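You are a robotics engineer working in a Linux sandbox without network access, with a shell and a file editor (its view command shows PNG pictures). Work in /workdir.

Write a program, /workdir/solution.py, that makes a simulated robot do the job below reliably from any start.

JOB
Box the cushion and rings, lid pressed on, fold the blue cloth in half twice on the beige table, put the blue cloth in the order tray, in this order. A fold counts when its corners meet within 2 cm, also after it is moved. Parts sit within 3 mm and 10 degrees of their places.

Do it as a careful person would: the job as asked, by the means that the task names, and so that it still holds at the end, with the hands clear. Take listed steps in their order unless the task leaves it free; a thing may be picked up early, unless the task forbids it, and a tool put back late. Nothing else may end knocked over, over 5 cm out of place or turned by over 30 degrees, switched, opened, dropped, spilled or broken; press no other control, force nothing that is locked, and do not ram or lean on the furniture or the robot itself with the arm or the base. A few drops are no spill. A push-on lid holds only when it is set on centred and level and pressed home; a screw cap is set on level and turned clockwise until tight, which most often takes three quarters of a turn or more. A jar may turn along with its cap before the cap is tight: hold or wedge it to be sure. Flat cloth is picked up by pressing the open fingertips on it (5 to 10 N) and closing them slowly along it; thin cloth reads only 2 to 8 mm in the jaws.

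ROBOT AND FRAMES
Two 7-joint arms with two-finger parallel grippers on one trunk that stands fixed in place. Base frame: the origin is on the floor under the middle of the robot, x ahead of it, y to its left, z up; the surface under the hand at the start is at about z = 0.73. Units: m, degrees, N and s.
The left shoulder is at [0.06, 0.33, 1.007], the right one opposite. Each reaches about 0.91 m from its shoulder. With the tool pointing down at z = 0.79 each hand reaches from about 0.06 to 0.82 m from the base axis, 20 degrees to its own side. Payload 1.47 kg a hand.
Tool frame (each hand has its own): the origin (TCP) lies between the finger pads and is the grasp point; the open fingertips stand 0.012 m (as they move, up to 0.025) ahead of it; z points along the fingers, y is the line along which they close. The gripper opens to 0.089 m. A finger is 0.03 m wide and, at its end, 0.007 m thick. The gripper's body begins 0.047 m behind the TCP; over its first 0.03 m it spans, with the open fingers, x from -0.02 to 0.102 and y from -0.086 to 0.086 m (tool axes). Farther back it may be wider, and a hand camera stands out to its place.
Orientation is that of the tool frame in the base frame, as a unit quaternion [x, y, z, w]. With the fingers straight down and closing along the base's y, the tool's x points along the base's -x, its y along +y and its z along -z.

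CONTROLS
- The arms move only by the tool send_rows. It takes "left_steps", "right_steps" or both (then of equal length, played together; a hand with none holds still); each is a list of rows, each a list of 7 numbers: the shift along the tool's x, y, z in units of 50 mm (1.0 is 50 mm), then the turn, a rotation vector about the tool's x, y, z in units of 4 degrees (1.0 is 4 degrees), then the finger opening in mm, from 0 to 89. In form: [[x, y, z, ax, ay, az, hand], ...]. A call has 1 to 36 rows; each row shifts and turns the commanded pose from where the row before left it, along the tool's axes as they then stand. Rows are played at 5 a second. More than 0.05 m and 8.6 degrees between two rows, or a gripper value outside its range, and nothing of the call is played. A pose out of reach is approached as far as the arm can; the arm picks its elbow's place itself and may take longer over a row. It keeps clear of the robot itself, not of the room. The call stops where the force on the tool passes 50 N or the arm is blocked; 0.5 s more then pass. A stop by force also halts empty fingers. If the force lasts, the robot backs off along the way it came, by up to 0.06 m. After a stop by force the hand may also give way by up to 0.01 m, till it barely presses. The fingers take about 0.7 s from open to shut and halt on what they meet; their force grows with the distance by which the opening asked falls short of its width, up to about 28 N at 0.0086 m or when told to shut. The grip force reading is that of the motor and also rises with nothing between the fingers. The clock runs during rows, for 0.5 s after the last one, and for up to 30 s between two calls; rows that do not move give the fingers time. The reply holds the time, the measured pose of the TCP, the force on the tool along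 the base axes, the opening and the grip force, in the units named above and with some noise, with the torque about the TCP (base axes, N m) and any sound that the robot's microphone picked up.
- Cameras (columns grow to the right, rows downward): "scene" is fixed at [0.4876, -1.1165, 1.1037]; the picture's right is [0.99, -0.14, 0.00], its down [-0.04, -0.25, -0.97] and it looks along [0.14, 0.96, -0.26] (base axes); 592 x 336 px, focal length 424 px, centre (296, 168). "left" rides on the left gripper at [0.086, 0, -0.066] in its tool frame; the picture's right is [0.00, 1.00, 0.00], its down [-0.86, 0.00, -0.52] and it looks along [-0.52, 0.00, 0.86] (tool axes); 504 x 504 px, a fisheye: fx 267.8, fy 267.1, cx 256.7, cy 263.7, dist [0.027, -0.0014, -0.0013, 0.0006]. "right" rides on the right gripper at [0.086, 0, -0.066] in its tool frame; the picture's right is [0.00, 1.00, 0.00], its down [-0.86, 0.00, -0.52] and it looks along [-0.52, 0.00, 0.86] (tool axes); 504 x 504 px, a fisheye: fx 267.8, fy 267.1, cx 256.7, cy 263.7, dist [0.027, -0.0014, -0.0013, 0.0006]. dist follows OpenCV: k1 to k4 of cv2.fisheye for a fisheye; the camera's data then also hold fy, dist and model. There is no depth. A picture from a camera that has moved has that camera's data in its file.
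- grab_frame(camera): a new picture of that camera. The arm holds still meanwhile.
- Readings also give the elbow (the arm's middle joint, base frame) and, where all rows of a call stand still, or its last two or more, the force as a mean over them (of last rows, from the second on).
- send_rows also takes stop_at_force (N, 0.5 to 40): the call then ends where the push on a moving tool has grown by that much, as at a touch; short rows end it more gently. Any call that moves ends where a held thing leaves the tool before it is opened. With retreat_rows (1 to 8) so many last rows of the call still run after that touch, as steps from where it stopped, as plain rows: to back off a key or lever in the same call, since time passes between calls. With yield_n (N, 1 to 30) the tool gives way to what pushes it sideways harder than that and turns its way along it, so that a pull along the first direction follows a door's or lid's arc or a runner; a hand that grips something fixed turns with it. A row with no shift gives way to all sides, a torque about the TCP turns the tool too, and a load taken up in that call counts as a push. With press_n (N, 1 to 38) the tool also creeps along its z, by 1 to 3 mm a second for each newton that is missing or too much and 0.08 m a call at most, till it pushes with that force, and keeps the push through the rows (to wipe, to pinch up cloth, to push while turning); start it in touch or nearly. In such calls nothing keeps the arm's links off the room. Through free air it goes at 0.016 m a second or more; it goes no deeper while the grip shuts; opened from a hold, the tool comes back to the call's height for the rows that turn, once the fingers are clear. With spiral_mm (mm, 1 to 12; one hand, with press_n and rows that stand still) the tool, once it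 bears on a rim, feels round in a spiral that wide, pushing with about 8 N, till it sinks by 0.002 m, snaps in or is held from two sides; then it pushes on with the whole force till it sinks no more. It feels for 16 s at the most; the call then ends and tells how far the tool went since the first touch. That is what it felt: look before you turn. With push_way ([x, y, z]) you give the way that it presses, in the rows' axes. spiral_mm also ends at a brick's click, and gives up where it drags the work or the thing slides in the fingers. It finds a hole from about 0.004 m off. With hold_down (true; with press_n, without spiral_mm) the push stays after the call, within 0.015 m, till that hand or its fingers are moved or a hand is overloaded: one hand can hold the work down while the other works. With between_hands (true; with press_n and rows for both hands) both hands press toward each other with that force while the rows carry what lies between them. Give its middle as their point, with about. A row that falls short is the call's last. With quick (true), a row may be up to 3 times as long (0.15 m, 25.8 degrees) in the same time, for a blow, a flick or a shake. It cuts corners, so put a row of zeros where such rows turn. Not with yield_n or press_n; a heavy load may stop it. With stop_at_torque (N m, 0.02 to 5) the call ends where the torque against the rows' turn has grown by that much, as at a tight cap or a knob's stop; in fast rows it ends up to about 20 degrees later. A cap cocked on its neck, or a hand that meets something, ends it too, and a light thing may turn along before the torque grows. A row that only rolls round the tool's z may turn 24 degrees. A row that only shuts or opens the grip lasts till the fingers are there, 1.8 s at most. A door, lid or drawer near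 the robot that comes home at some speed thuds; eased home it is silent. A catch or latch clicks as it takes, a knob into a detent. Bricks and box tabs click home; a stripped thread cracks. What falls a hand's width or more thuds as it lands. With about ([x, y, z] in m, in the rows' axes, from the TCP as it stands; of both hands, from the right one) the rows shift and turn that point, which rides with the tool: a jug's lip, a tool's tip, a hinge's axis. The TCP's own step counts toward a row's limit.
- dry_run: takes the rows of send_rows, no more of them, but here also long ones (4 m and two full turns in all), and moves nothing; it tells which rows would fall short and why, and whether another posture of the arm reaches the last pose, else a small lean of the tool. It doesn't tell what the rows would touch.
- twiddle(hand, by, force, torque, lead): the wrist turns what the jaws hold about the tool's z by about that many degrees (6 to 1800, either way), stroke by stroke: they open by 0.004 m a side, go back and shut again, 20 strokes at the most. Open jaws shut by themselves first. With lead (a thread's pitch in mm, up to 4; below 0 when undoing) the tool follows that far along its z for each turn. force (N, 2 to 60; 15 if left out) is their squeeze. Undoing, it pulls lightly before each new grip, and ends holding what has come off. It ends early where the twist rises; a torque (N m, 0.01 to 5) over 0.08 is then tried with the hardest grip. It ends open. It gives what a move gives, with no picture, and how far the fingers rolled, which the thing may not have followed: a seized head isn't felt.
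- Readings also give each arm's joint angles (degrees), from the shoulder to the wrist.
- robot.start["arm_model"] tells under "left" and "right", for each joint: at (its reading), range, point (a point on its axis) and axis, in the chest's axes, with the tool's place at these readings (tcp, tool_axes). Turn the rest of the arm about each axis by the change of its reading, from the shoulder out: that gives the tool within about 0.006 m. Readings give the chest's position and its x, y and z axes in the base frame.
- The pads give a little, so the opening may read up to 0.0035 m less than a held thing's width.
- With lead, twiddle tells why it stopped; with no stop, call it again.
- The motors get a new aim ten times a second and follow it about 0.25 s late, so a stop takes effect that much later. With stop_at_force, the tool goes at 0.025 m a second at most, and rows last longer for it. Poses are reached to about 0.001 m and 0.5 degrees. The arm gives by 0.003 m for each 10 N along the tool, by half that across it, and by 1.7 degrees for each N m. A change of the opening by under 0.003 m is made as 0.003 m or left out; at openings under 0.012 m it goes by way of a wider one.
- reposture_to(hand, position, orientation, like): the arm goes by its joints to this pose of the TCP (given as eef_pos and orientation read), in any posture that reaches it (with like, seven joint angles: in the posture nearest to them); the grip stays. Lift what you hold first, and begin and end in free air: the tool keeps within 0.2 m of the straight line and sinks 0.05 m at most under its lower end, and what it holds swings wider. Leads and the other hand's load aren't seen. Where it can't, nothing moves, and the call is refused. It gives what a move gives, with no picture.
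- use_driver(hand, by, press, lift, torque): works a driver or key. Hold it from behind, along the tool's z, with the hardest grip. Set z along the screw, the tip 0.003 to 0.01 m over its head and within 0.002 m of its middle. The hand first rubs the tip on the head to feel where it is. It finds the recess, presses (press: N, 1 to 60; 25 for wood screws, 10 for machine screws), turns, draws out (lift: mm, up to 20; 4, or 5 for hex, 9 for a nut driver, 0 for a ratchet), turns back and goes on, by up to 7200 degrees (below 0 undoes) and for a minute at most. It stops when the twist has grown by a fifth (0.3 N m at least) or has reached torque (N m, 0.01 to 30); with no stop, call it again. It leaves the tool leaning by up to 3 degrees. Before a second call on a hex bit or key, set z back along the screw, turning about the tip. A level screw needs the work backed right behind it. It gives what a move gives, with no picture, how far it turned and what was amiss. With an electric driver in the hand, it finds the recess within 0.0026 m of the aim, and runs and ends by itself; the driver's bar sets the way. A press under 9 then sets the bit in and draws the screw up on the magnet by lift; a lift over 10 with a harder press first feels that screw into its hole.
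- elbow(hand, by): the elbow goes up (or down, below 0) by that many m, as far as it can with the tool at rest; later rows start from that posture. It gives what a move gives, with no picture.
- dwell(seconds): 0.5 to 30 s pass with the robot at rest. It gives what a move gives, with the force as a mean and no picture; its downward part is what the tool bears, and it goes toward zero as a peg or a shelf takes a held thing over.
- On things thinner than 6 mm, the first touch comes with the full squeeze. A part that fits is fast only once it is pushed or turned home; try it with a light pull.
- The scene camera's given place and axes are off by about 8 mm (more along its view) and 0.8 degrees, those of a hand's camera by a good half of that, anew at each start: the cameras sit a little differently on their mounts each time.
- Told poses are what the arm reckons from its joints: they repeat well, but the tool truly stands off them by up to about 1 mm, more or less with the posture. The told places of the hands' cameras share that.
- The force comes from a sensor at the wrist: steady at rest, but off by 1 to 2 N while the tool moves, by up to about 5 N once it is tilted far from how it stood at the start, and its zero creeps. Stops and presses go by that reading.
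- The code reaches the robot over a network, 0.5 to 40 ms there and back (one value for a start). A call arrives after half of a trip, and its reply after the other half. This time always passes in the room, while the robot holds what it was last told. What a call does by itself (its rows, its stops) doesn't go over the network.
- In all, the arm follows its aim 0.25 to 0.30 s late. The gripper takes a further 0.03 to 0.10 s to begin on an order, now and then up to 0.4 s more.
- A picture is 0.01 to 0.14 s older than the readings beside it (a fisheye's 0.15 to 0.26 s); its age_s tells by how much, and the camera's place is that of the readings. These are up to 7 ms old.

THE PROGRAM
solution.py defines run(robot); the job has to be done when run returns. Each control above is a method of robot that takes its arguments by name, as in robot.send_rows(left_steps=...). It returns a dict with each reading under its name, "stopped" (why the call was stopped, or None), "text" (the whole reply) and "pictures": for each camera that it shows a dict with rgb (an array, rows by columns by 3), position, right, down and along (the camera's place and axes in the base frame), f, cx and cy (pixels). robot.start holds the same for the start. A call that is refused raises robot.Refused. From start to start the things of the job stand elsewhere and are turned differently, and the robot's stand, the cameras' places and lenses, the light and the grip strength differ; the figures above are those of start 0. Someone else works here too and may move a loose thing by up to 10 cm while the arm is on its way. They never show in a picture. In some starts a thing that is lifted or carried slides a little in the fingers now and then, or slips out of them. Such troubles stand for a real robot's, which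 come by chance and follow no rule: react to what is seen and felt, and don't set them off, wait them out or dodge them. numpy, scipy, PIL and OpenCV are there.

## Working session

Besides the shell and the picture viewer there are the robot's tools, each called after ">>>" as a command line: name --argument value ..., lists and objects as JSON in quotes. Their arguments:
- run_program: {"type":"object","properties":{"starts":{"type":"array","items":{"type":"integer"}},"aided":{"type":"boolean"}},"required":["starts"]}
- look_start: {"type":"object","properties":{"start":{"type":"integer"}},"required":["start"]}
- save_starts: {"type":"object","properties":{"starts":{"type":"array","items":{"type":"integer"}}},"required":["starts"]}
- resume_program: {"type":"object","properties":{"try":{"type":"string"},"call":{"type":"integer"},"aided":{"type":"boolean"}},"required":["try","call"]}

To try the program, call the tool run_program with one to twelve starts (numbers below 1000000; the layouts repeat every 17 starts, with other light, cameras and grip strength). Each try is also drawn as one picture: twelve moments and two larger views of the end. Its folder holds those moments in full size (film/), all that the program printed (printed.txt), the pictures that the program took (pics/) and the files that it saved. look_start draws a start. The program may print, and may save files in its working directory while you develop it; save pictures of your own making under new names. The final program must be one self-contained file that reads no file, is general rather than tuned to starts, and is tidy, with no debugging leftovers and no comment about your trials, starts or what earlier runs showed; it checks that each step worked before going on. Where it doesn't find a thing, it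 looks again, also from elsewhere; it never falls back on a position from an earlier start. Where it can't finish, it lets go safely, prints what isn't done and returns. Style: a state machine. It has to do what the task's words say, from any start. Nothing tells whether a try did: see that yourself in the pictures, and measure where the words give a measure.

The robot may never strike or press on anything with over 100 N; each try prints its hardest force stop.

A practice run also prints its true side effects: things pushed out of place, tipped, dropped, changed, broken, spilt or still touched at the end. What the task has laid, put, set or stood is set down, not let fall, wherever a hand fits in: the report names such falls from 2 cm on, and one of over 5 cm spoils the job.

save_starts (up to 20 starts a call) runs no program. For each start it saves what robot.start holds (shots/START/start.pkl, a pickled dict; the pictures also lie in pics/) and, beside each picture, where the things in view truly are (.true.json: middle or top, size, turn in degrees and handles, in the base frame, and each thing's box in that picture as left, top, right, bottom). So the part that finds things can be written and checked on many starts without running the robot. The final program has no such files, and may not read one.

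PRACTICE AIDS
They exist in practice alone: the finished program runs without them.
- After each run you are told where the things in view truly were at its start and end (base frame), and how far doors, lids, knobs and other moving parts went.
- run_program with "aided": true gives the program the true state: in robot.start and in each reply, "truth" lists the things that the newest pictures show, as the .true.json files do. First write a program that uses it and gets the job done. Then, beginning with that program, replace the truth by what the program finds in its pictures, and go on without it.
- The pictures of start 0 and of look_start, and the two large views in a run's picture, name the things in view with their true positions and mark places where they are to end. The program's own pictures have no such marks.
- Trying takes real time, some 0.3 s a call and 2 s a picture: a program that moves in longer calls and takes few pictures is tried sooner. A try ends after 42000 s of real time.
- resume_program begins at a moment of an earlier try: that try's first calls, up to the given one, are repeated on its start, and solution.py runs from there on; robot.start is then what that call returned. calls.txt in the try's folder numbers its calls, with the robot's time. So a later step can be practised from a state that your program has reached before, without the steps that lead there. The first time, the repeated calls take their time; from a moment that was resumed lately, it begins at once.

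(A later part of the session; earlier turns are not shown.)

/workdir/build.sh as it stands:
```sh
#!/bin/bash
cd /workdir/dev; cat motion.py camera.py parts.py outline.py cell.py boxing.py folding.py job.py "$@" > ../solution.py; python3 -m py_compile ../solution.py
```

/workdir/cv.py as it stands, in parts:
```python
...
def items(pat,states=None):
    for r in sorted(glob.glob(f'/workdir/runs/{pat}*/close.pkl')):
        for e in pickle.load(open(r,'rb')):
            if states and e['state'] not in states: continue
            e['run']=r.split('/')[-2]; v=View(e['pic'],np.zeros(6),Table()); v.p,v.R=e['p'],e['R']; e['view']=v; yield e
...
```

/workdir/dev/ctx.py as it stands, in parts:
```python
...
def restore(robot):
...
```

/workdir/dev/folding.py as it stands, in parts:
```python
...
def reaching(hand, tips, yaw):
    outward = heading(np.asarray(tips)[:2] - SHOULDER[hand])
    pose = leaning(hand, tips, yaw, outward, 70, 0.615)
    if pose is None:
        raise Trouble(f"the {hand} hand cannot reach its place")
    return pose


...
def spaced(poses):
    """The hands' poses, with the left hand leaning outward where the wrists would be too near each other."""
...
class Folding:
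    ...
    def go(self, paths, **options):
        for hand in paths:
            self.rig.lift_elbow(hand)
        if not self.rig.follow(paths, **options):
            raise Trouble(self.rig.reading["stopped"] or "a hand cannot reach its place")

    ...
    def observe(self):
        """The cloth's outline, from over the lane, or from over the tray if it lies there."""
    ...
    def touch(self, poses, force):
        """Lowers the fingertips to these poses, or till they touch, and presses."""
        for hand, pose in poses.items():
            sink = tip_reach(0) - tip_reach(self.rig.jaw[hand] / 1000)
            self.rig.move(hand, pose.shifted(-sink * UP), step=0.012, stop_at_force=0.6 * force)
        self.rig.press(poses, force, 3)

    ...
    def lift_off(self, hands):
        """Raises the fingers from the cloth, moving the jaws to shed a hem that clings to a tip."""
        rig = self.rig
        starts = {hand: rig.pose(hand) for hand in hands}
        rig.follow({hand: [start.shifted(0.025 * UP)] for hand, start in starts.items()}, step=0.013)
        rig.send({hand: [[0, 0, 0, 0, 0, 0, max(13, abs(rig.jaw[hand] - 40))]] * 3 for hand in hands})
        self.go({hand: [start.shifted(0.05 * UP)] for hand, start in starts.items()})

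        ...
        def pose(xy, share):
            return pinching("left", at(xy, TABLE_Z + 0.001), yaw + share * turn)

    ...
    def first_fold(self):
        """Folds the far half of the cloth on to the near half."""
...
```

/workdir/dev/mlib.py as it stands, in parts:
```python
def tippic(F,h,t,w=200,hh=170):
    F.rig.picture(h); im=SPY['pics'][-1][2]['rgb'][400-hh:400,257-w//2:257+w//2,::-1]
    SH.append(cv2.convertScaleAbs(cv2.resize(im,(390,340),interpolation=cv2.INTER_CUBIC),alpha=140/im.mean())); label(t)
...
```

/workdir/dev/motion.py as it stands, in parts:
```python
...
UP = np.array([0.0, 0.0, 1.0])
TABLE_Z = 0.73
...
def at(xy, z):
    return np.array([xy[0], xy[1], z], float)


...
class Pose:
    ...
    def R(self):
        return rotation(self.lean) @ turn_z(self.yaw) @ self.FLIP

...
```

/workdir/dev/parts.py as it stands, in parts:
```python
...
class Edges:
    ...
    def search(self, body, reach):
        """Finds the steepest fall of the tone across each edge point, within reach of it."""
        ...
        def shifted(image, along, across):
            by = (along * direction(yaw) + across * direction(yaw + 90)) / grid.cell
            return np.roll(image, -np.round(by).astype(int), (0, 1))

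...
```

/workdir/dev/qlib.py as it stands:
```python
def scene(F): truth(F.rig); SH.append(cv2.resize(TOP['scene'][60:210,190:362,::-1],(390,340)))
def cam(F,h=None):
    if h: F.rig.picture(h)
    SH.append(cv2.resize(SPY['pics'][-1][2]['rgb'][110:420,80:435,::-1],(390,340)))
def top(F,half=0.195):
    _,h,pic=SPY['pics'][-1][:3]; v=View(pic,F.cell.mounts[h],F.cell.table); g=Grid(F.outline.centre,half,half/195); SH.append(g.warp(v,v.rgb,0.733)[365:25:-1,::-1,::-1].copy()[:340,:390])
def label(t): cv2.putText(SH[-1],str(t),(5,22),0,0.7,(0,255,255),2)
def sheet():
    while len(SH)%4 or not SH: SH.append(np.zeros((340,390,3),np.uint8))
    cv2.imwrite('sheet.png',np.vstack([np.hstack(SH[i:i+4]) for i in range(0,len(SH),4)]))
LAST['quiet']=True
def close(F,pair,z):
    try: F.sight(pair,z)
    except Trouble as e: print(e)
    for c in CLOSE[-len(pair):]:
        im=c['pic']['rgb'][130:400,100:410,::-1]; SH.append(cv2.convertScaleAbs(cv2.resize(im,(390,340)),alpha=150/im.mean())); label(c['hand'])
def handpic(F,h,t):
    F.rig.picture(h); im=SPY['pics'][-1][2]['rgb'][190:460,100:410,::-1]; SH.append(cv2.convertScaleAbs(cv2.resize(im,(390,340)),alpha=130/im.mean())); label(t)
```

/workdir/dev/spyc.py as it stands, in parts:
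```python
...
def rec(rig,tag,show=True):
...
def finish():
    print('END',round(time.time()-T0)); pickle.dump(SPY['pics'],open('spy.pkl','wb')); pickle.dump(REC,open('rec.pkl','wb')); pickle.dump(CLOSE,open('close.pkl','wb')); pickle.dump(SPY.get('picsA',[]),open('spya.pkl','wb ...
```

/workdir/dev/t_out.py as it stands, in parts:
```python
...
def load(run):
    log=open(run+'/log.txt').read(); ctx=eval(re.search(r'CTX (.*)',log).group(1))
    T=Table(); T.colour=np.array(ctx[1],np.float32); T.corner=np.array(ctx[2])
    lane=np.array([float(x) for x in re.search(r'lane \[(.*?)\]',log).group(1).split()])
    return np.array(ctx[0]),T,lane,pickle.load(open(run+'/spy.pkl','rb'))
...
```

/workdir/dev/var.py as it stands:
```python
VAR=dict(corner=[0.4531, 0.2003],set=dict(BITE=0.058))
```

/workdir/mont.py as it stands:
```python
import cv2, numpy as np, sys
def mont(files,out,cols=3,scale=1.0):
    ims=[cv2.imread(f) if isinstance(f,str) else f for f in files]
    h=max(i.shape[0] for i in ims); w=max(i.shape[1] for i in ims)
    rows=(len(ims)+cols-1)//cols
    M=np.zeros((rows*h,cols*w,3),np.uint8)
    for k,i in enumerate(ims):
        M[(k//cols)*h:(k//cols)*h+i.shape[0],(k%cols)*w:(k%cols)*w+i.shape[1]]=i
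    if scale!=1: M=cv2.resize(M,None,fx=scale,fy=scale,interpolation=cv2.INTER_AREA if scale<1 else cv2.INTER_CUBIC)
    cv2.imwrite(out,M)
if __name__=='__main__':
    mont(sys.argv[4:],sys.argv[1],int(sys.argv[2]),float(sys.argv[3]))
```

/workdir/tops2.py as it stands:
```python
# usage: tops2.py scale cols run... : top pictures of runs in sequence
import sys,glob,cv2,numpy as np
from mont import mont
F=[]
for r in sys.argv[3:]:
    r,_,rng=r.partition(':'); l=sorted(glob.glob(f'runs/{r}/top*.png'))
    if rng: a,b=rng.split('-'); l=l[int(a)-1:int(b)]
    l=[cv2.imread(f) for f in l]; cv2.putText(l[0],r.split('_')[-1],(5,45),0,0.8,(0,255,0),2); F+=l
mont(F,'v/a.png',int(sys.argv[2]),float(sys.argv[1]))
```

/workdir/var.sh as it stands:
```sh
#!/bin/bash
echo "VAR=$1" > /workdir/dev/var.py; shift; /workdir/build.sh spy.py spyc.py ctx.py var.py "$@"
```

View /workdir/v/a.png

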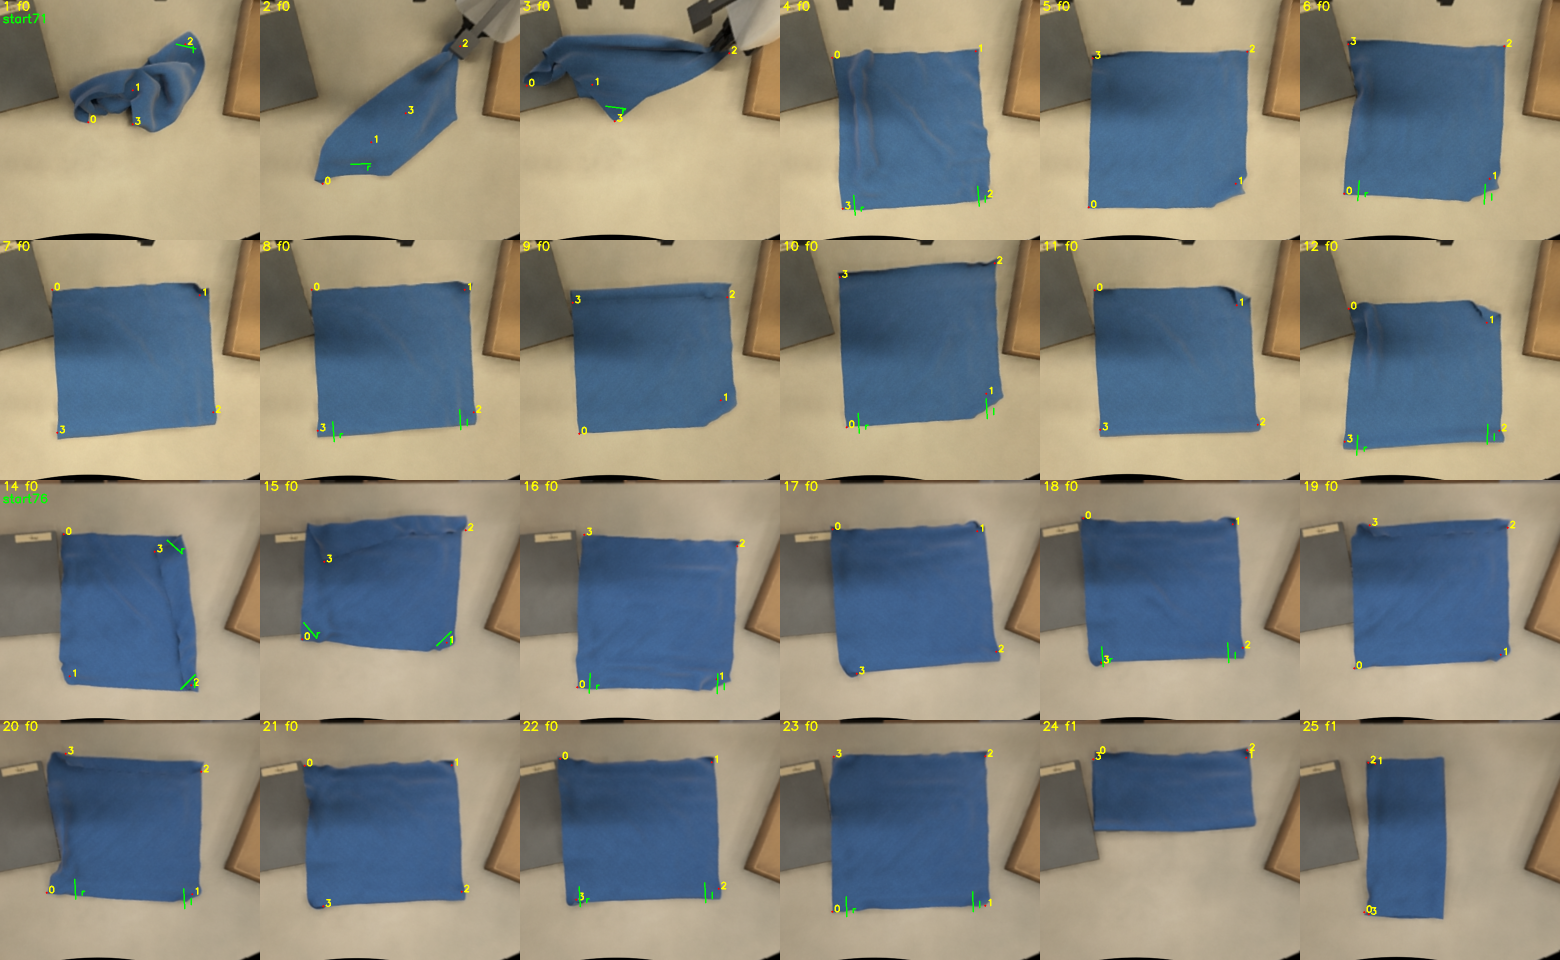

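```bash
cd /workdir && for s in 71 73 75 76 79; do echo == $s; grep -A1 -E "observe.*quad" runs/099_start$s/log.txt | grep -v '^--' | paste - - | grep -E "cover (0.9|1\.)" | cut -c16-140 | head -9; done
```

```text
== 71
top4 cover 1.00 true [303, 288, 292, 286] quad [314, 305, 300, 279] flaw 8	turn over
top5 cover 1.07 true [298, 298, 265, 309] quad [312, 313, 306, 312] flaw 22	smooth
top6 cover 1.04 true [299, 293, 267, 312] quad [312, 308, 303, 299] flaw 23	turn over
top7 cover 1.02 true [286, 296, 237, 315] quad [298, 313, 285, 313] flaw 16	smooth
top8 cover 1.01 true [282, 307, 246, 314] quad [294, 311, 286, 314] flaw 6	turn over
top9 cover 0.99 true [262, 291, 207, 309] quad [288, 316, 279, 314] flaw 24	smooth
top10 cover 1.07 true [301, 287, 262, 311] quad [311, 314, 306, 312] flaw 23	turn over
top11 cover 1.01 true [279, 286, 243, 315] quad [294, 312, 289, 312] flaw 19	smooth
top12 cover 0.96 true [266, 277, 217, 310] quad [294, 317, 275, 288] flaw 20	turn over
== 73
top15 cover 1.04 true [258, 303, 301, 273] quad [303, 314, 302, 303] flaw 27	turn over
top16 cover 1.08 true [304, 310, 301, 299] quad [308, 303, 315, 315] flaw 9	first fold
top32 cover 0.97 true [311, 281, 277, 293] quad [296, 302, 274, 308] flaw 11	turn over
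top33 cover 1.07 true [309, 290, 281, 295] quad [307, 311, 310, 310] flaw 20	smooth
top34 cover 1.06 true [308, 289, 277, 301] quad [302, 308, 315, 309] flaw 20	turn over
top35 cover 0.99 true [311, 285, 285, 260] quad [284, 313, 286, 309] flaw 9	smooth
top36 cover 0.98 true [312, 290, 288, 256] quad [277, 314, 287, 307] flaw 7	turn over
top37 cover 1.07 true [314, 289, 278, 296] quad [304, 313, 313, 309] flaw 20	smooth
top38 cover 1.07 true [314, 291, 286, 304] quad [302, 312, 313, 310] flaw 19	turn over
== 75
top5 cover 1.05 true [295, 299, 305, 301] quad [302, 313, 309, 306] flaw 16	smooth
top6 cover 1.07 true [297, 306, 310, 303] quad [308, 313, 309, 309] flaw 15	turn over
top7 cover 1.05 true [296, 294, 259, 312] quad [295, 313, 309, 313] flaw 17	smooth
top8 cover 1.03 true [295, 293, 252, 309] quad [284, 312, 309, 312] flaw 17	turn over
top9 cover 1.07 true [305, 304, 309, 313] quad [309, 314, 304, 311] flaw 5	first fold
top36 cover 0.95 true [220, 294, 298, 294] quad [309, 306, 252, 306] flaw 16	turn out
top37 cover 0.94 true [221, 297, 294, 300] quad [306, 314, 243, 308] flaw 13	turn out
top38 cover 0.95 true [226, 297, 295, 303] quad [308, 312, 249, 308] flaw 15	turn out
top39 cover 0.94 true [212, 297, 300, 292] quad [311, 313, 237, 310] flaw 16	turn out
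== 76
top16 cover 1.04 true [305, 279, 270, 307] quad [306, 311, 295, 315] flaw 16	turn over
top17 cover 0.99 true [293, 289, 244, 282] quad [286, 317, 275, 311] flaw 12	smooth
top18 cover 0.97 true [291, 299, 248, 285] quad [283, 307, 271, 315] flaw 9	turn over
top19 cover 0.98 true [288, 294, 254, 276] quad [279, 310, 285, 314] flaw 12	smooth
top20 cover 0.93 true [281, 291, 246, 273] quad [282, 274, 282, 314] flaw 27	turn over
top21 cover 0.95 true [284, 294, 254, 279] quad [277, 315, 277, 299] flaw 9	smooth
top22 cover 0.97 true [284, 303, 254, 286] quad [280, 307, 275, 317] flaw 10	turn over
top23 cover 1.07 true [310, 306, 299, 303] quad [309, 315, 304, 312] flaw 10	first fold
top32 cover 1.01 true [313, 304, 282, 291] quad [295, 302, 308, 301] flaw 11	smooth
== 79
top7 cover 1.02 true [296, 300, 299, 314] quad [308, 292, 298, 314] flaw 12	turn over
top8 cover 1.07 true [301, 306, 307, 309] quad [301, 311, 313, 312] flaw 11	first fold
top26 cover 0.92 true [284, 197, 277, 292] quad [319, 303, 234, 304] flaw 20	turn out
top27 cover 1.01 true [284, 295, 293, 286] quad [304, 300, 293, 307] flaw 10	smooth
top28 cover 1.04 true [290, 307, 303, 294] quad [309, 306, 296, 309] flaw 8	first fold
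top41 cover 0.97 true [293, 237, 271, 301] quad [307, 317, 298, 268] flaw 18	turn over
top42 cover 1.07 true [300, 289, 302, 291] quad [308, 310, 315, 311] flaw 17	smooth
top43 cover 1.03 true [289, 297, 302, 279] quad [303, 296, 309, 307] flaw 15	turn over
top44 cover 1.07 true [298, 302, 307, 280] quad [312, 311, 302, 313] flaw 12	first fold
```

```bash
cd /workdir && python3 tops2.py 0.5 6 099_start72:1-6 099_start74:1-6 099_start75:1-6 099_start77:1-6 099_start78:1-6 099_start81:1-6
```

```text
(no output)
```

View /workdir/v/a.png

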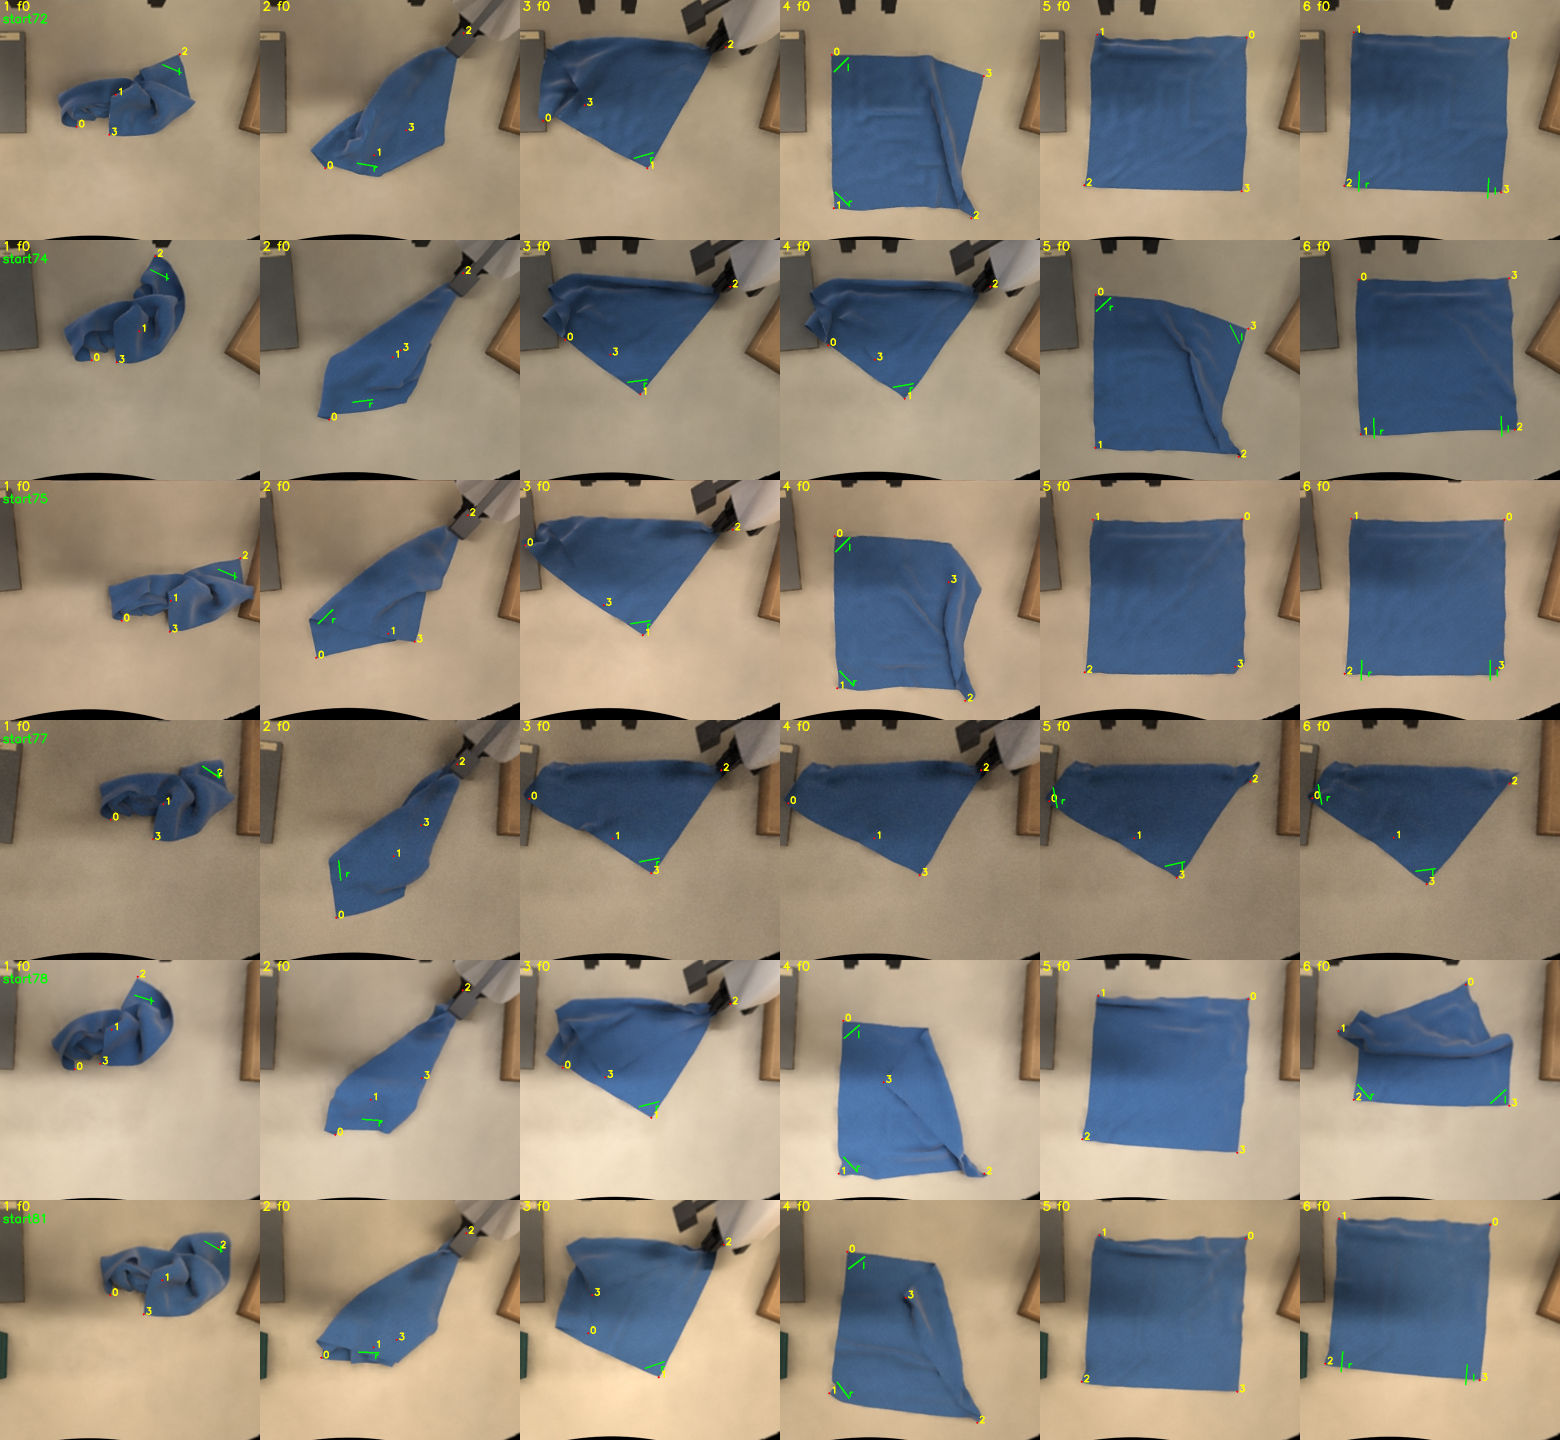

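```bash
cd /workdir && python3 tops2.py 0.375 8 099_start74:14-37 099_start79:11-26 099_start77:19-34
```

```text
(no output)
```

View /workdir/v/a.png

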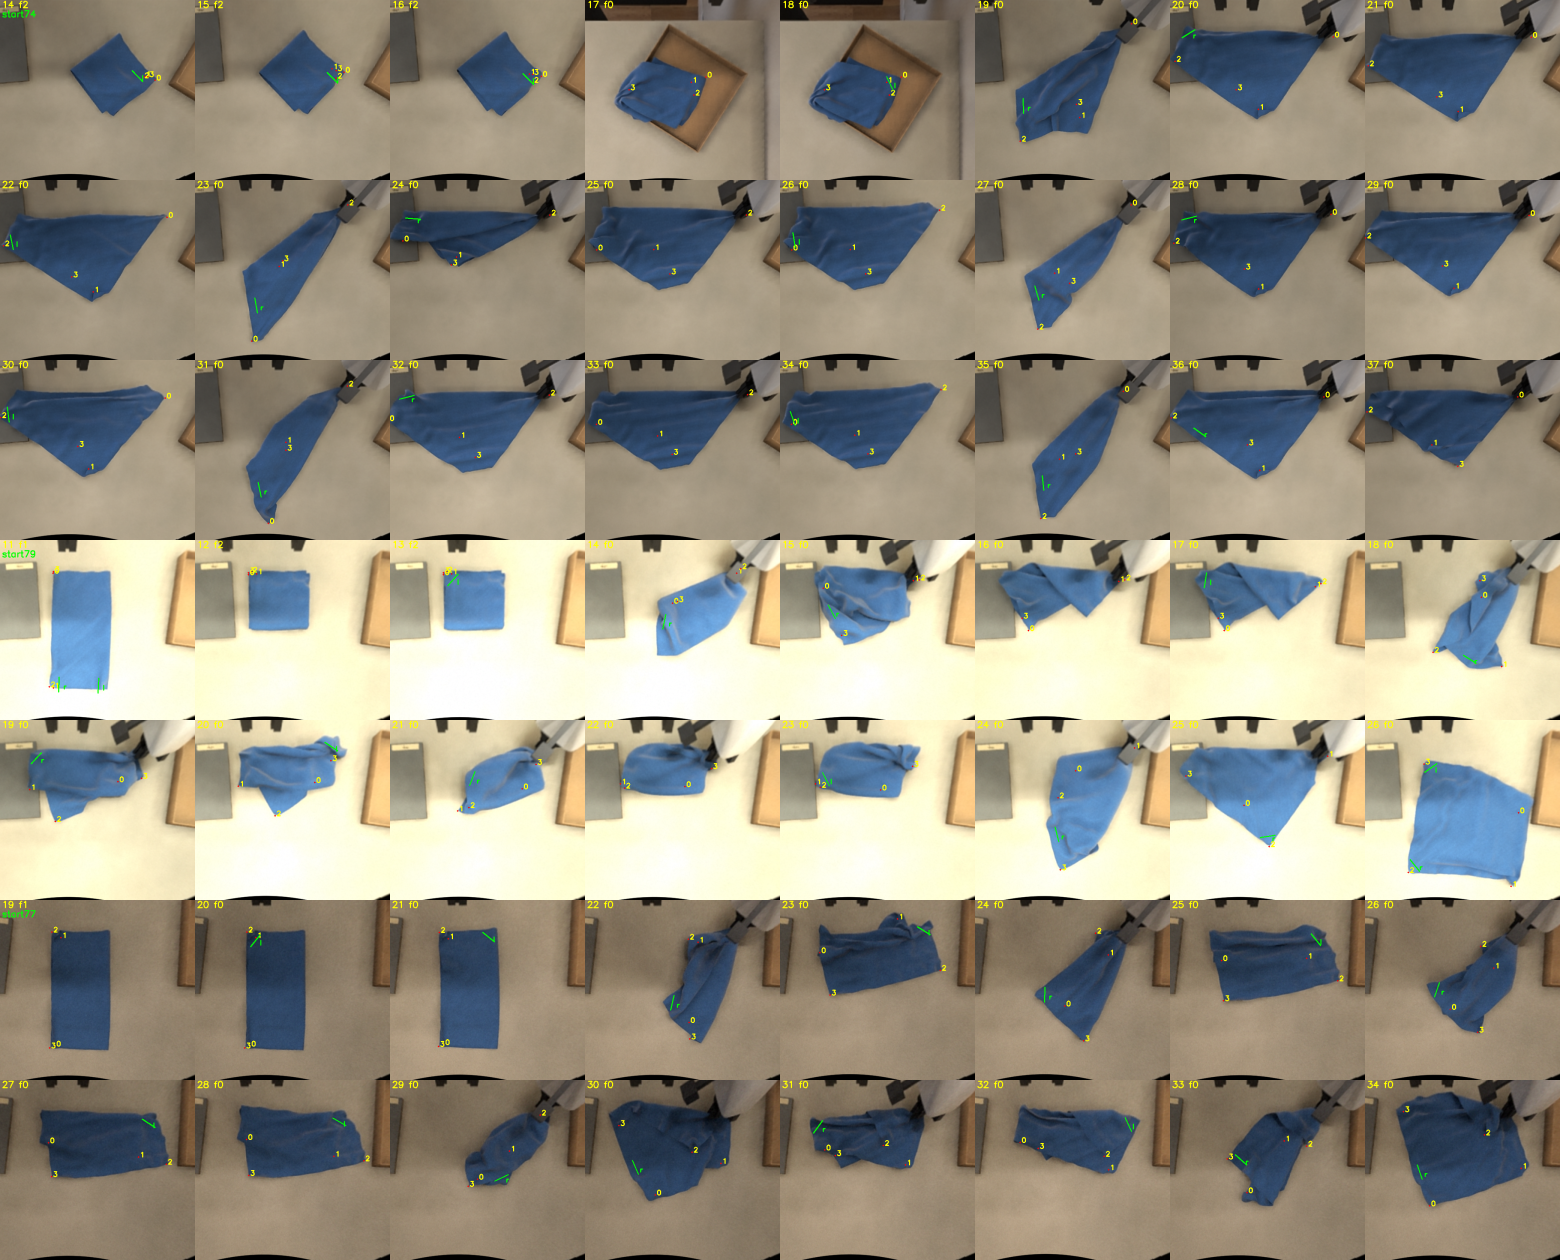

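```bash
cd /workdir && cat f1.py | head -30; cat > f1b.py <<'EOF'
import pickle,glob,sys,numpy as np,re
mm=lambda v:','.join(f'{x*1000:.0f}' for x in v)
for run in sys.argv[1:]:
  for d in sorted(glob.glob(f'runs/{run}*')):
    try: R=pickle.load(open(d+'/rec.pkl','rb'))
    except Exception as e: continue
    L=open(d+'/log.txt').read(); n=0
    for i,r in enumerate(R):
        if r['state']=='first_fold' and r['tag']=='pinched':
            b=R[i-1]; S=[x for x in R[i:i+12] if x['state']=='first_fold']
            ld=[x for x in S if x['tag']=='landed']; ir=[x for x in S if x['tag']=='ironed']
            if len(ir)<3: continue
            n+=1; m=re.search(rf"{r['t']:.1f} pinch l (\S+)mm \S+ r (\S+)mm",L); s=f"{d[5:8]}_{d.split('start')[1]:2}#{n}"
            for (lo,hi),h,g in zip(r['pairs'],('right','left'),(2,1)):
                T=r['tips'][h]; TL=ld[0]['tips'][h]; e=ir[2]['C']
                s+=f" |{h[0]} w{m.group(g):4} flap {mm((b['C'][hi]-T+(0,0,T[2]-.73))):11} land lo {mm((ld[0]['C'][lo]-TL)[:2]):8} hi {mm(ld[0]['C'][hi]-TL):10} off {mm(e[hi]-e[lo]):10}"
            print(s)
EOF
python3 f1b.py 097 099
```

```text
import sys,glob,pickle,numpy as np
mm=lambda v:','.join('%d'%round(x*1000) for x in v)
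for r in sorted(glob.glob(f'runs/{sys.argv[1]}*/rec.pkl')):
    R=[e for e in pickle.load(open(r,'rb')) if e['state']=='first_fold']
    groups=[]
    for e in R:
        if e['tag']=='before': groups.append([])
        groups[-1].append(e)
    for g in groups:
        for k,h in enumerate(('right','left')):
            out=[]
            for e in g:
                a,b=e['pairs'][k]; C=e['C']; T=e['tips'][h]
                if e['tag']=='before': out.append(f"z0 {mm([C[a,2]-.73,C[b,2]-.73])} L {mm([np.linalg.norm(C[a]-C[b])])}")
                elif e['tag']=='pinched': out.append('pin '+mm(C[b]-T))
                elif e['tag']=='landed': out.append('land '+mm(C[b]-T)+' end-tip '+mm((C[a]-T)[:2]))
                elif e['tag']=='dropped': out.append('drop '+mm(C[b]-C[a]))
                elif e['tag']=='ironed': out.append('ir '+mm(C[b]-C[a]))
            print(r.split('/')[1][-2:],h[0],' | '.join(out))
097_58#1 |r w2.4  flap 26,-29,11   land lo -35,-25  hi -4,-17,20  off -18,5,4    |l w3.2  flap 26,20,10    land lo -32,24   hi -1,13,14   off 5,-4,-2   
097_59#1 |r w2.4  flap 30,-27,1    land lo -25,-32  hi 1,-25,4    off -1,11,7    |l w3.2  flap 27,26,17    land lo -39,16   hi -3,25,15   off 11,6,3    
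097_61#1 |r w3.2  flap 26,-31,1    land lo -30,-32  hi 0,-23,-0   off 0,3,12     |l w3.2  flap 34,28,1     land lo -35,28   hi 1,26,7     off 17,-2,14  
097_61#2 |r w8.4  flap 31,-31,4    land lo -29,-35  hi -10,-22,26 off -2,2,5     |l w2.4  flap 30,27,1     land lo -30,26   hi -0,27,0    off 16,2,13   
097_62#1 |r w7.2  flap 28,-30,2    land lo -28,-31  hi -4,-25,19  off 12,-1,8    |l w2.3  flap 30,25,8     land lo -33,30   hi 2,26,6     off 13,-3,13  
097_64#1 |r w7.6  flap 27,-30,2    land lo -27,-34  hi 4,-25,10   off -7,6,9     |l w2.3  flap 30,29,20    land lo -40,29   hi 1,17,23    off 6,-1,1    
097_65#1 |r w2.7  flap 29,-30,1    land lo -27,-26  hi 3,-29,2    off 1,-4,1     |l w3.3  flap 31,27,2     land lo -33,28   hi 4,27,2     off 13,0,10   
097_66#1 |r w2.4  flap 29,-30,3    land lo -28,-22  hi -2,-28,5   off 10,-4,4    |l w2.4  flap 33,23,2     land lo -29,25   hi 5,21,14    off 2,3,0     
097_67#1 |r w2.3  flap 31,-28,1    land lo -24,-33  hi 3,-29,4    off 0,5,2      |l w2.3  flap 29,30,7     land lo -19,12   hi -3,25,6    off 2,1,1     
097_68#1 |r w2.4  flap 28,-28,1    land lo -19,-25  hi 2,-28,3    off 4,-3,14    |l w2.1  flap 27,24,14    land lo -45,26   hi -5,23,24   off 68,-1,5   
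097_69#1 |r w2.4  flap 28,-28,2    land lo -30,-28  hi -1,-25,3   off 5,6,14     |l w3.2  flap 18,19,21    land lo -44,22   hi -5,14,26   off 18,10,0   
099_70#1 |r w3.5  flap 29,-32,1    land lo -27,-31  hi -2,-21,11  off -8,3,7     |l w2.6  flap 28,25,1     land lo -23,25   hi 1,25,1     off 3,4,12    
099_70#2 |r w3.5  flap 29,-13,13   land lo -39,-34  hi -3,-13,18  off 6,21,0     |l w2.9  flap 28,29,2     land lo -27,21   hi 2,28,0     off 4,5,17    
099_72#1 |r w2.4  flap 29,-30,5    land lo -31,-28  hi -5,-21,20  off 2,1,4      |l w2.4  flap 29,26,1     land lo -28,28   hi 5,25,0     off 7,-2,15   
099_73#1 |r w8.4  flap 28,-30,16   land lo -29,-30  hi 7,-25,19   off -34,14,0   |l w2.8  flap 34,21,24    land lo -35,23   hi -3,2,17    off -8,-10,0  
099_73#2 |r w2.0  flap 30,-25,10   land lo -22,-29  hi -2,-24,16  off 12,4,-5    |l w2.4  flap 27,31,3     land lo -50,15   hi -2,23,7    off 23,13,7   
099_74#1 |r w3.2  flap 32,-26,6    land lo -29,-32  hi -2,-16,16  off 1,10,4     |l w2.4  flap 27,27,12    land lo -35,24   hi -3,24,9    off 11,7,1    
099_75#1 |r w2.5  flap 28,-31,1    land lo -26,-25  hi -1,-27,2   off 4,0,15     |l w2.9  flap 31,27,1     land lo -30,27   hi 2,30,2     off 19,1,10   
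099_76#1 |r w2.4  flap 31,-29,4    land lo -30,-33  hi 7,-27,5    off -12,9,11   |l w2.0  flap 28,25,1     land lo -32,21   hi -2,12,9    off 15,-2,7   
099_76#2 |r w2.4  flap 29,-30,1    land lo -22,-33  hi 2,-31,1    off 0,10,12    |l w2.0  flap 25,17,14    land lo -34,22   hi -5,17,19   off 11,-1,-7  
099_77#1 |r w7.1  flap 28,-32,1    land lo -33,-29  hi 4,-27,-1   off 13,4,20    |l w8.4  flap 11,6,1      land lo -33,27   hi 2,14,1     off 24,-15,15 
099_78#1 |r w2.7  flap 35,-29,18   land lo -34,-27  hi -4,-16,16  off 4,13,-3    |l w2.3  flap 29,29,1     land lo -34,19   hi -0,24,6    off -4,5,19   
099_78#2 |r w2.3  flap 34,-17,1    land lo -37,-32  hi 1,-20,12   off 2,8,10     |l w2.3  flap 29,33,5     land lo -31,18   hi -2,28,3    off -1,6,1    
099_79#1 |r w2.5  flap 29,-29,12   land lo -26,-32  hi -5,-22,21  off -14,9,-2   |l w9.3  flap 29,25,14    land lo -24,25   hi -2,20,20   off 0,4,0     
099_79#2 |r w4.3  flap 32,-34,11   land lo -32,-31  hi -4,-19,16  off -2,10,2    |l w3.1  flap 27,29,3     land lo -13,15   hi -3,25,13   off -14,20,8  
099_79#3 |r w1.9  flap 25,-22,14   land lo -19,-24  hi 1,-25,10   off 6,-1,-3    |l w2.5  flap 28,28,6     land lo -27,24   hi -2,26,3    off 0,-2,13   
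099_80#1 |r w2.4  flap 31,-32,8    land lo -22,-29  hi -6,-24,22  off 4,-4,5     |l w2.8  flap 30,24,19    land lo -31,25   hi -5,15,27   off 5,-4,2    
099_81#1 |r w2.4  flap 24,-35,7    land lo -33,-26  hi 3,-29,3    off 9,-4,13    |l w7.5  flap 31,25,4     land lo -24,31   hi 0,14,16    off -3,-7,5   
099_81#2 |r w2.4  flap 29,-29,1    land lo -34,-24  hi -4,-26,2   off 20,5,4     |l w2.4  flap 36,23,6     land lo -19,27   hi 2,25,2     off 0,0,7     
```

```bash
cd /workdir && cat > dl2.py <<'EOF'
import pickle,glob,sys,numpy as np,re
mm=lambda v:','.join(f'{x*1000:.0f}' for x in v)
for run in sys.argv[1:]:
  for d in sorted(glob.glob(f'runs/{run}*')):
    try: R=pickle.load(open(d+'/rec.pkl','rb'))
    except Exception as e: continue
    L=open(d+'/log.txt').read()
    for i,r in enumerate(R):
        if r['state']=='deliver' and r['tag']=='landed' and r['tips']['left'][1]>0.27:
            S=[x for x in R[i:i+7] if x['tag']=='final']
            if not S: continue
            m=re.search(r'tray \[ *(\S+) +(\S+) *\] \[.*?\] (\S+)',L); c=np.array([float(m.group(1)),float(m.group(2))]); yaw=float(m.group(3))
            a=yaw-45; a=a+90*round((28-a)/90); a=np.radians(45+a); M=np.array([[np.cos(a),np.sin(a)],[-np.sin(a),np.cos(a)]])
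            o=[r['pairs'][0][0]]+[p[1] for p in r['pairs']]
            print(d[5:],f'{np.degrees(a)-45:.0f}','tips-tray',mm(M@(r['tips']['left'][:2]-c)),'final-tips',*[mm(M@(S[0]['C'][k]-r['tips']['left'])[:2]) for k in o])
EOF
python3 dl2.py 097 099 103
```

```text
097_start59 22 tips-tray 27,52 final-tips -144,-89 20,32 38,28 34,27
097_start65 35 tips-tray 27,50 final-tips -30,-90 2,-107 34,-125 38,-117
097_start66 45 tips-tray 34,57 final-tips 43,22 38,17 34,23 44,16
097_start67 49 tips-tray 23,49 final-tips -148,-102 34,10 42,17 38,21
097_start69 61 tips-tray 32,44 final-tips 46,-17 40,1 -71,3 42,7
099_start72 28 tips-tray 22,54 final-tips 36,17 36,17 37,20 30,27
099_start74 14 tips-tray 30,55 final-tips -131,-105 24,-26 0,-1 26,31
099_start75 31 tips-tray 32,52 final-tips -93,-72 37,12 49,21 33,31
099_start76 22 tips-tray 37,52 final-tips 23,9 14,27 34,19 37,23
099_start78 40 tips-tray 25,48 final-tips 37,24 42,30 40,31 37,28
099_start81 24 tips-tray 22,54 final-tips 9,28 17,34 36,26 31,27
099_start81 24 tips-tray 22,54 final-tips 42,28 41,33 42,19 37,27
103_start74 14 tips-tray 14,50 final-tips 30,25 37,15 46,25 44,30
```

```bash
cd /workdir
cat > dev/q26.py <<'EOF'
def run(robot):
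    job=restore(robot); F=job.folding; rig=F.rig; F.calibrated=True; LAST['quiet']=False
    try:
        F.outline=F.observe(); pat=F.pat; P={}
        F.pat=lambda places:P.update(places)
        F.first_fold(); LAST['state']='first_fold'
        def pics(t):
            for h in P: tippic(F,h,t,260,220)
        pics('ironed')
        def press(dx,dy,force,wait):
            places={h:xy+(dx,dy*F.SIDE[h]) for h,xy in P.items()}
            down=spaced({h:reaching(h,at(xy,TABLE_Z),rig.pose(h).yaw) for h,xy in places.items()})
            F.go({h:[p.shifted(0.04*UP)] for h,p in down.items()},jaw=0); F.touch(down,force)
            if wait: rig.press(places,force,wait*5)
            rec(rig,'held'); F.lift_off(places); rec(rig,f'p{dx*1000:.0f},{force},{wait}')
        press(0,0,12,0); press(-0.01,0.003,12,0); pics('near'); press(-0.01,0.003,12,7); pics('dwell'); press(-0.005,0.003,30,7); pics('hard')
        rig.reading=robot.dwell(seconds=10); rec(rig,'later')
    except Trouble as e: print('TROUBLE',e)
    finally: sheet(); finish()
EOF
./var.sh 0 qlib.py mlib.py q26.py
```

```text
(no output)
```

>>> resume_program --try "069_start37" --call 249 --aided true

```text
start 37: the program ran to its end; ended at 537 s after 99 calls; force stops 1, the hardest at 59 N; side effects: none; picture: runs/104_start37/film.png
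truly, at the start (base frame, m): ring box middle [0.292, -0.216, 0.747], turned 126.0 degrees; ring cushion middle [0.439, -0.122, 0.751], turned -162.0 degrees; copper ring middle [0.392, -0.191, 0.75], turned 118.0 degrees; copper ring middle [0.266, -0.353, 0.741], turned -18.0 degrees; copper ring middle [0.324, -0.357, 0.741], turned 132.0 degrees; ring box lid middle [0.292, -0.05, 0.754], turned -125.0 degrees; blue cloth middle [0.431, 0.129, 0.746], its own corners [[0.494, 0.043, 0.731], [0.43, 0.132, 0.731], [0.338, 0.237, 0.731], [0.498, 0.132, 0.731]], 28% lying open; beige table top [0.596, 0.152, 0.73], turned 90.0 degrees; order tray top [0.382, 0.446, 0.734], turned -100.0 degrees; grey work board middle [0.377, -0.156, 0.737], turned -75.0 degrees; order tray middle [0.382, 0.446, 0.744], turned -100.0 degrees
truly, at the end (base frame, m): ring box middle [0.609, -0.26, 0.738], turned -177.0 degrees; ring box lid middle [0.609, -0.26, 0.762], turned -177.0 degrees; blue cloth middle [0.407, 0.136, 0.733], its own corners [[0.333, -0.018, 0.741], [0.333, -0.018, 0.731], [0.332, 0.289, 0.731], [0.334, 0.285, 0.735]], 49% lying open; beige table top [0.596, 0.152, 0.73], turned 90.0 degrees; order tray top [0.382, 0.446, 0.734], turned -100.0 degrees; grey work board middle [0.377, -0.157, 0.737], turned -75.0 degrees; order tray middle [0.382, 0.446, 0.744], turned -100.0 degrees; purple bead middle [0.574, -0.238, 0.521], turned -90.0 degrees; black work board middle [0.636, -0.143, 0.516], turned -90.0 degrees
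```

```bash
cd /workdir; cut -c1-200 runs/104_start37/log.txt | grep -v CTX
```

```text
lane [0.33  0.129] tray [0.382 0.451] [0.124 0.123] 80.5
 419.8 observe top1 cover 1.07 true [312, 310, 300, 310] quad [314, 308, 309, 309] flaw 9
 422.3 sight right 2,2
 422.3 sight right 2,-1
 435.2 pinch l 2.8mm 4N r 2.5mm 23N
 440.6 sight left 0,2
 440.6 sight right 0,0
 446.8   first_ dropped  10,1,15 5,-6,8 slid 6,0 -10,5
 462.2   first_ ironed   6,1,14 4,-3,9 slid 7,-1 -7,9
 475.9   first_ ironed   5,1,13 3,-4,8 slid 7,0 -8,8
 482.9   first_ held     0,2,8 7,-4,9 slid 9,1 -9,7
 486.1   first_ p0,12,0  4,1,13 5,-3,8 slid 8,0 -9,8
 492.9   first_ held     -2,2,1 5,-4,1 slid 9,0 -8,7
 496.2   first_ p-10,12,0 1,1,11 2,-4,5 slid 8,-1 -9,8
 511.2   first_ held     -2,1,1 2,-5,2 slid 9,1 -7,7
 514.6   first_ p-10,12,7 0,1,11 2,-3,5 slid 8,-1 -8,8
 523.2 send {'stopped in row 7 (left hand)': 'the force on the tool passed its limit at 59 N (the readings are from after the stop); the commanded pose is now the measured one'} stopped in row 7 (left
 523.2   first_ held     -3,1,1 2,-4,2 slid 13,3 -2,7
 526.5   first_ p-5,30,7 0,0,10 2,-4,4 slid 9,2 -3,9
 537.0   first_ later    0,0,10 2,-4,4 slid 9,2 -3,9
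END 927
```

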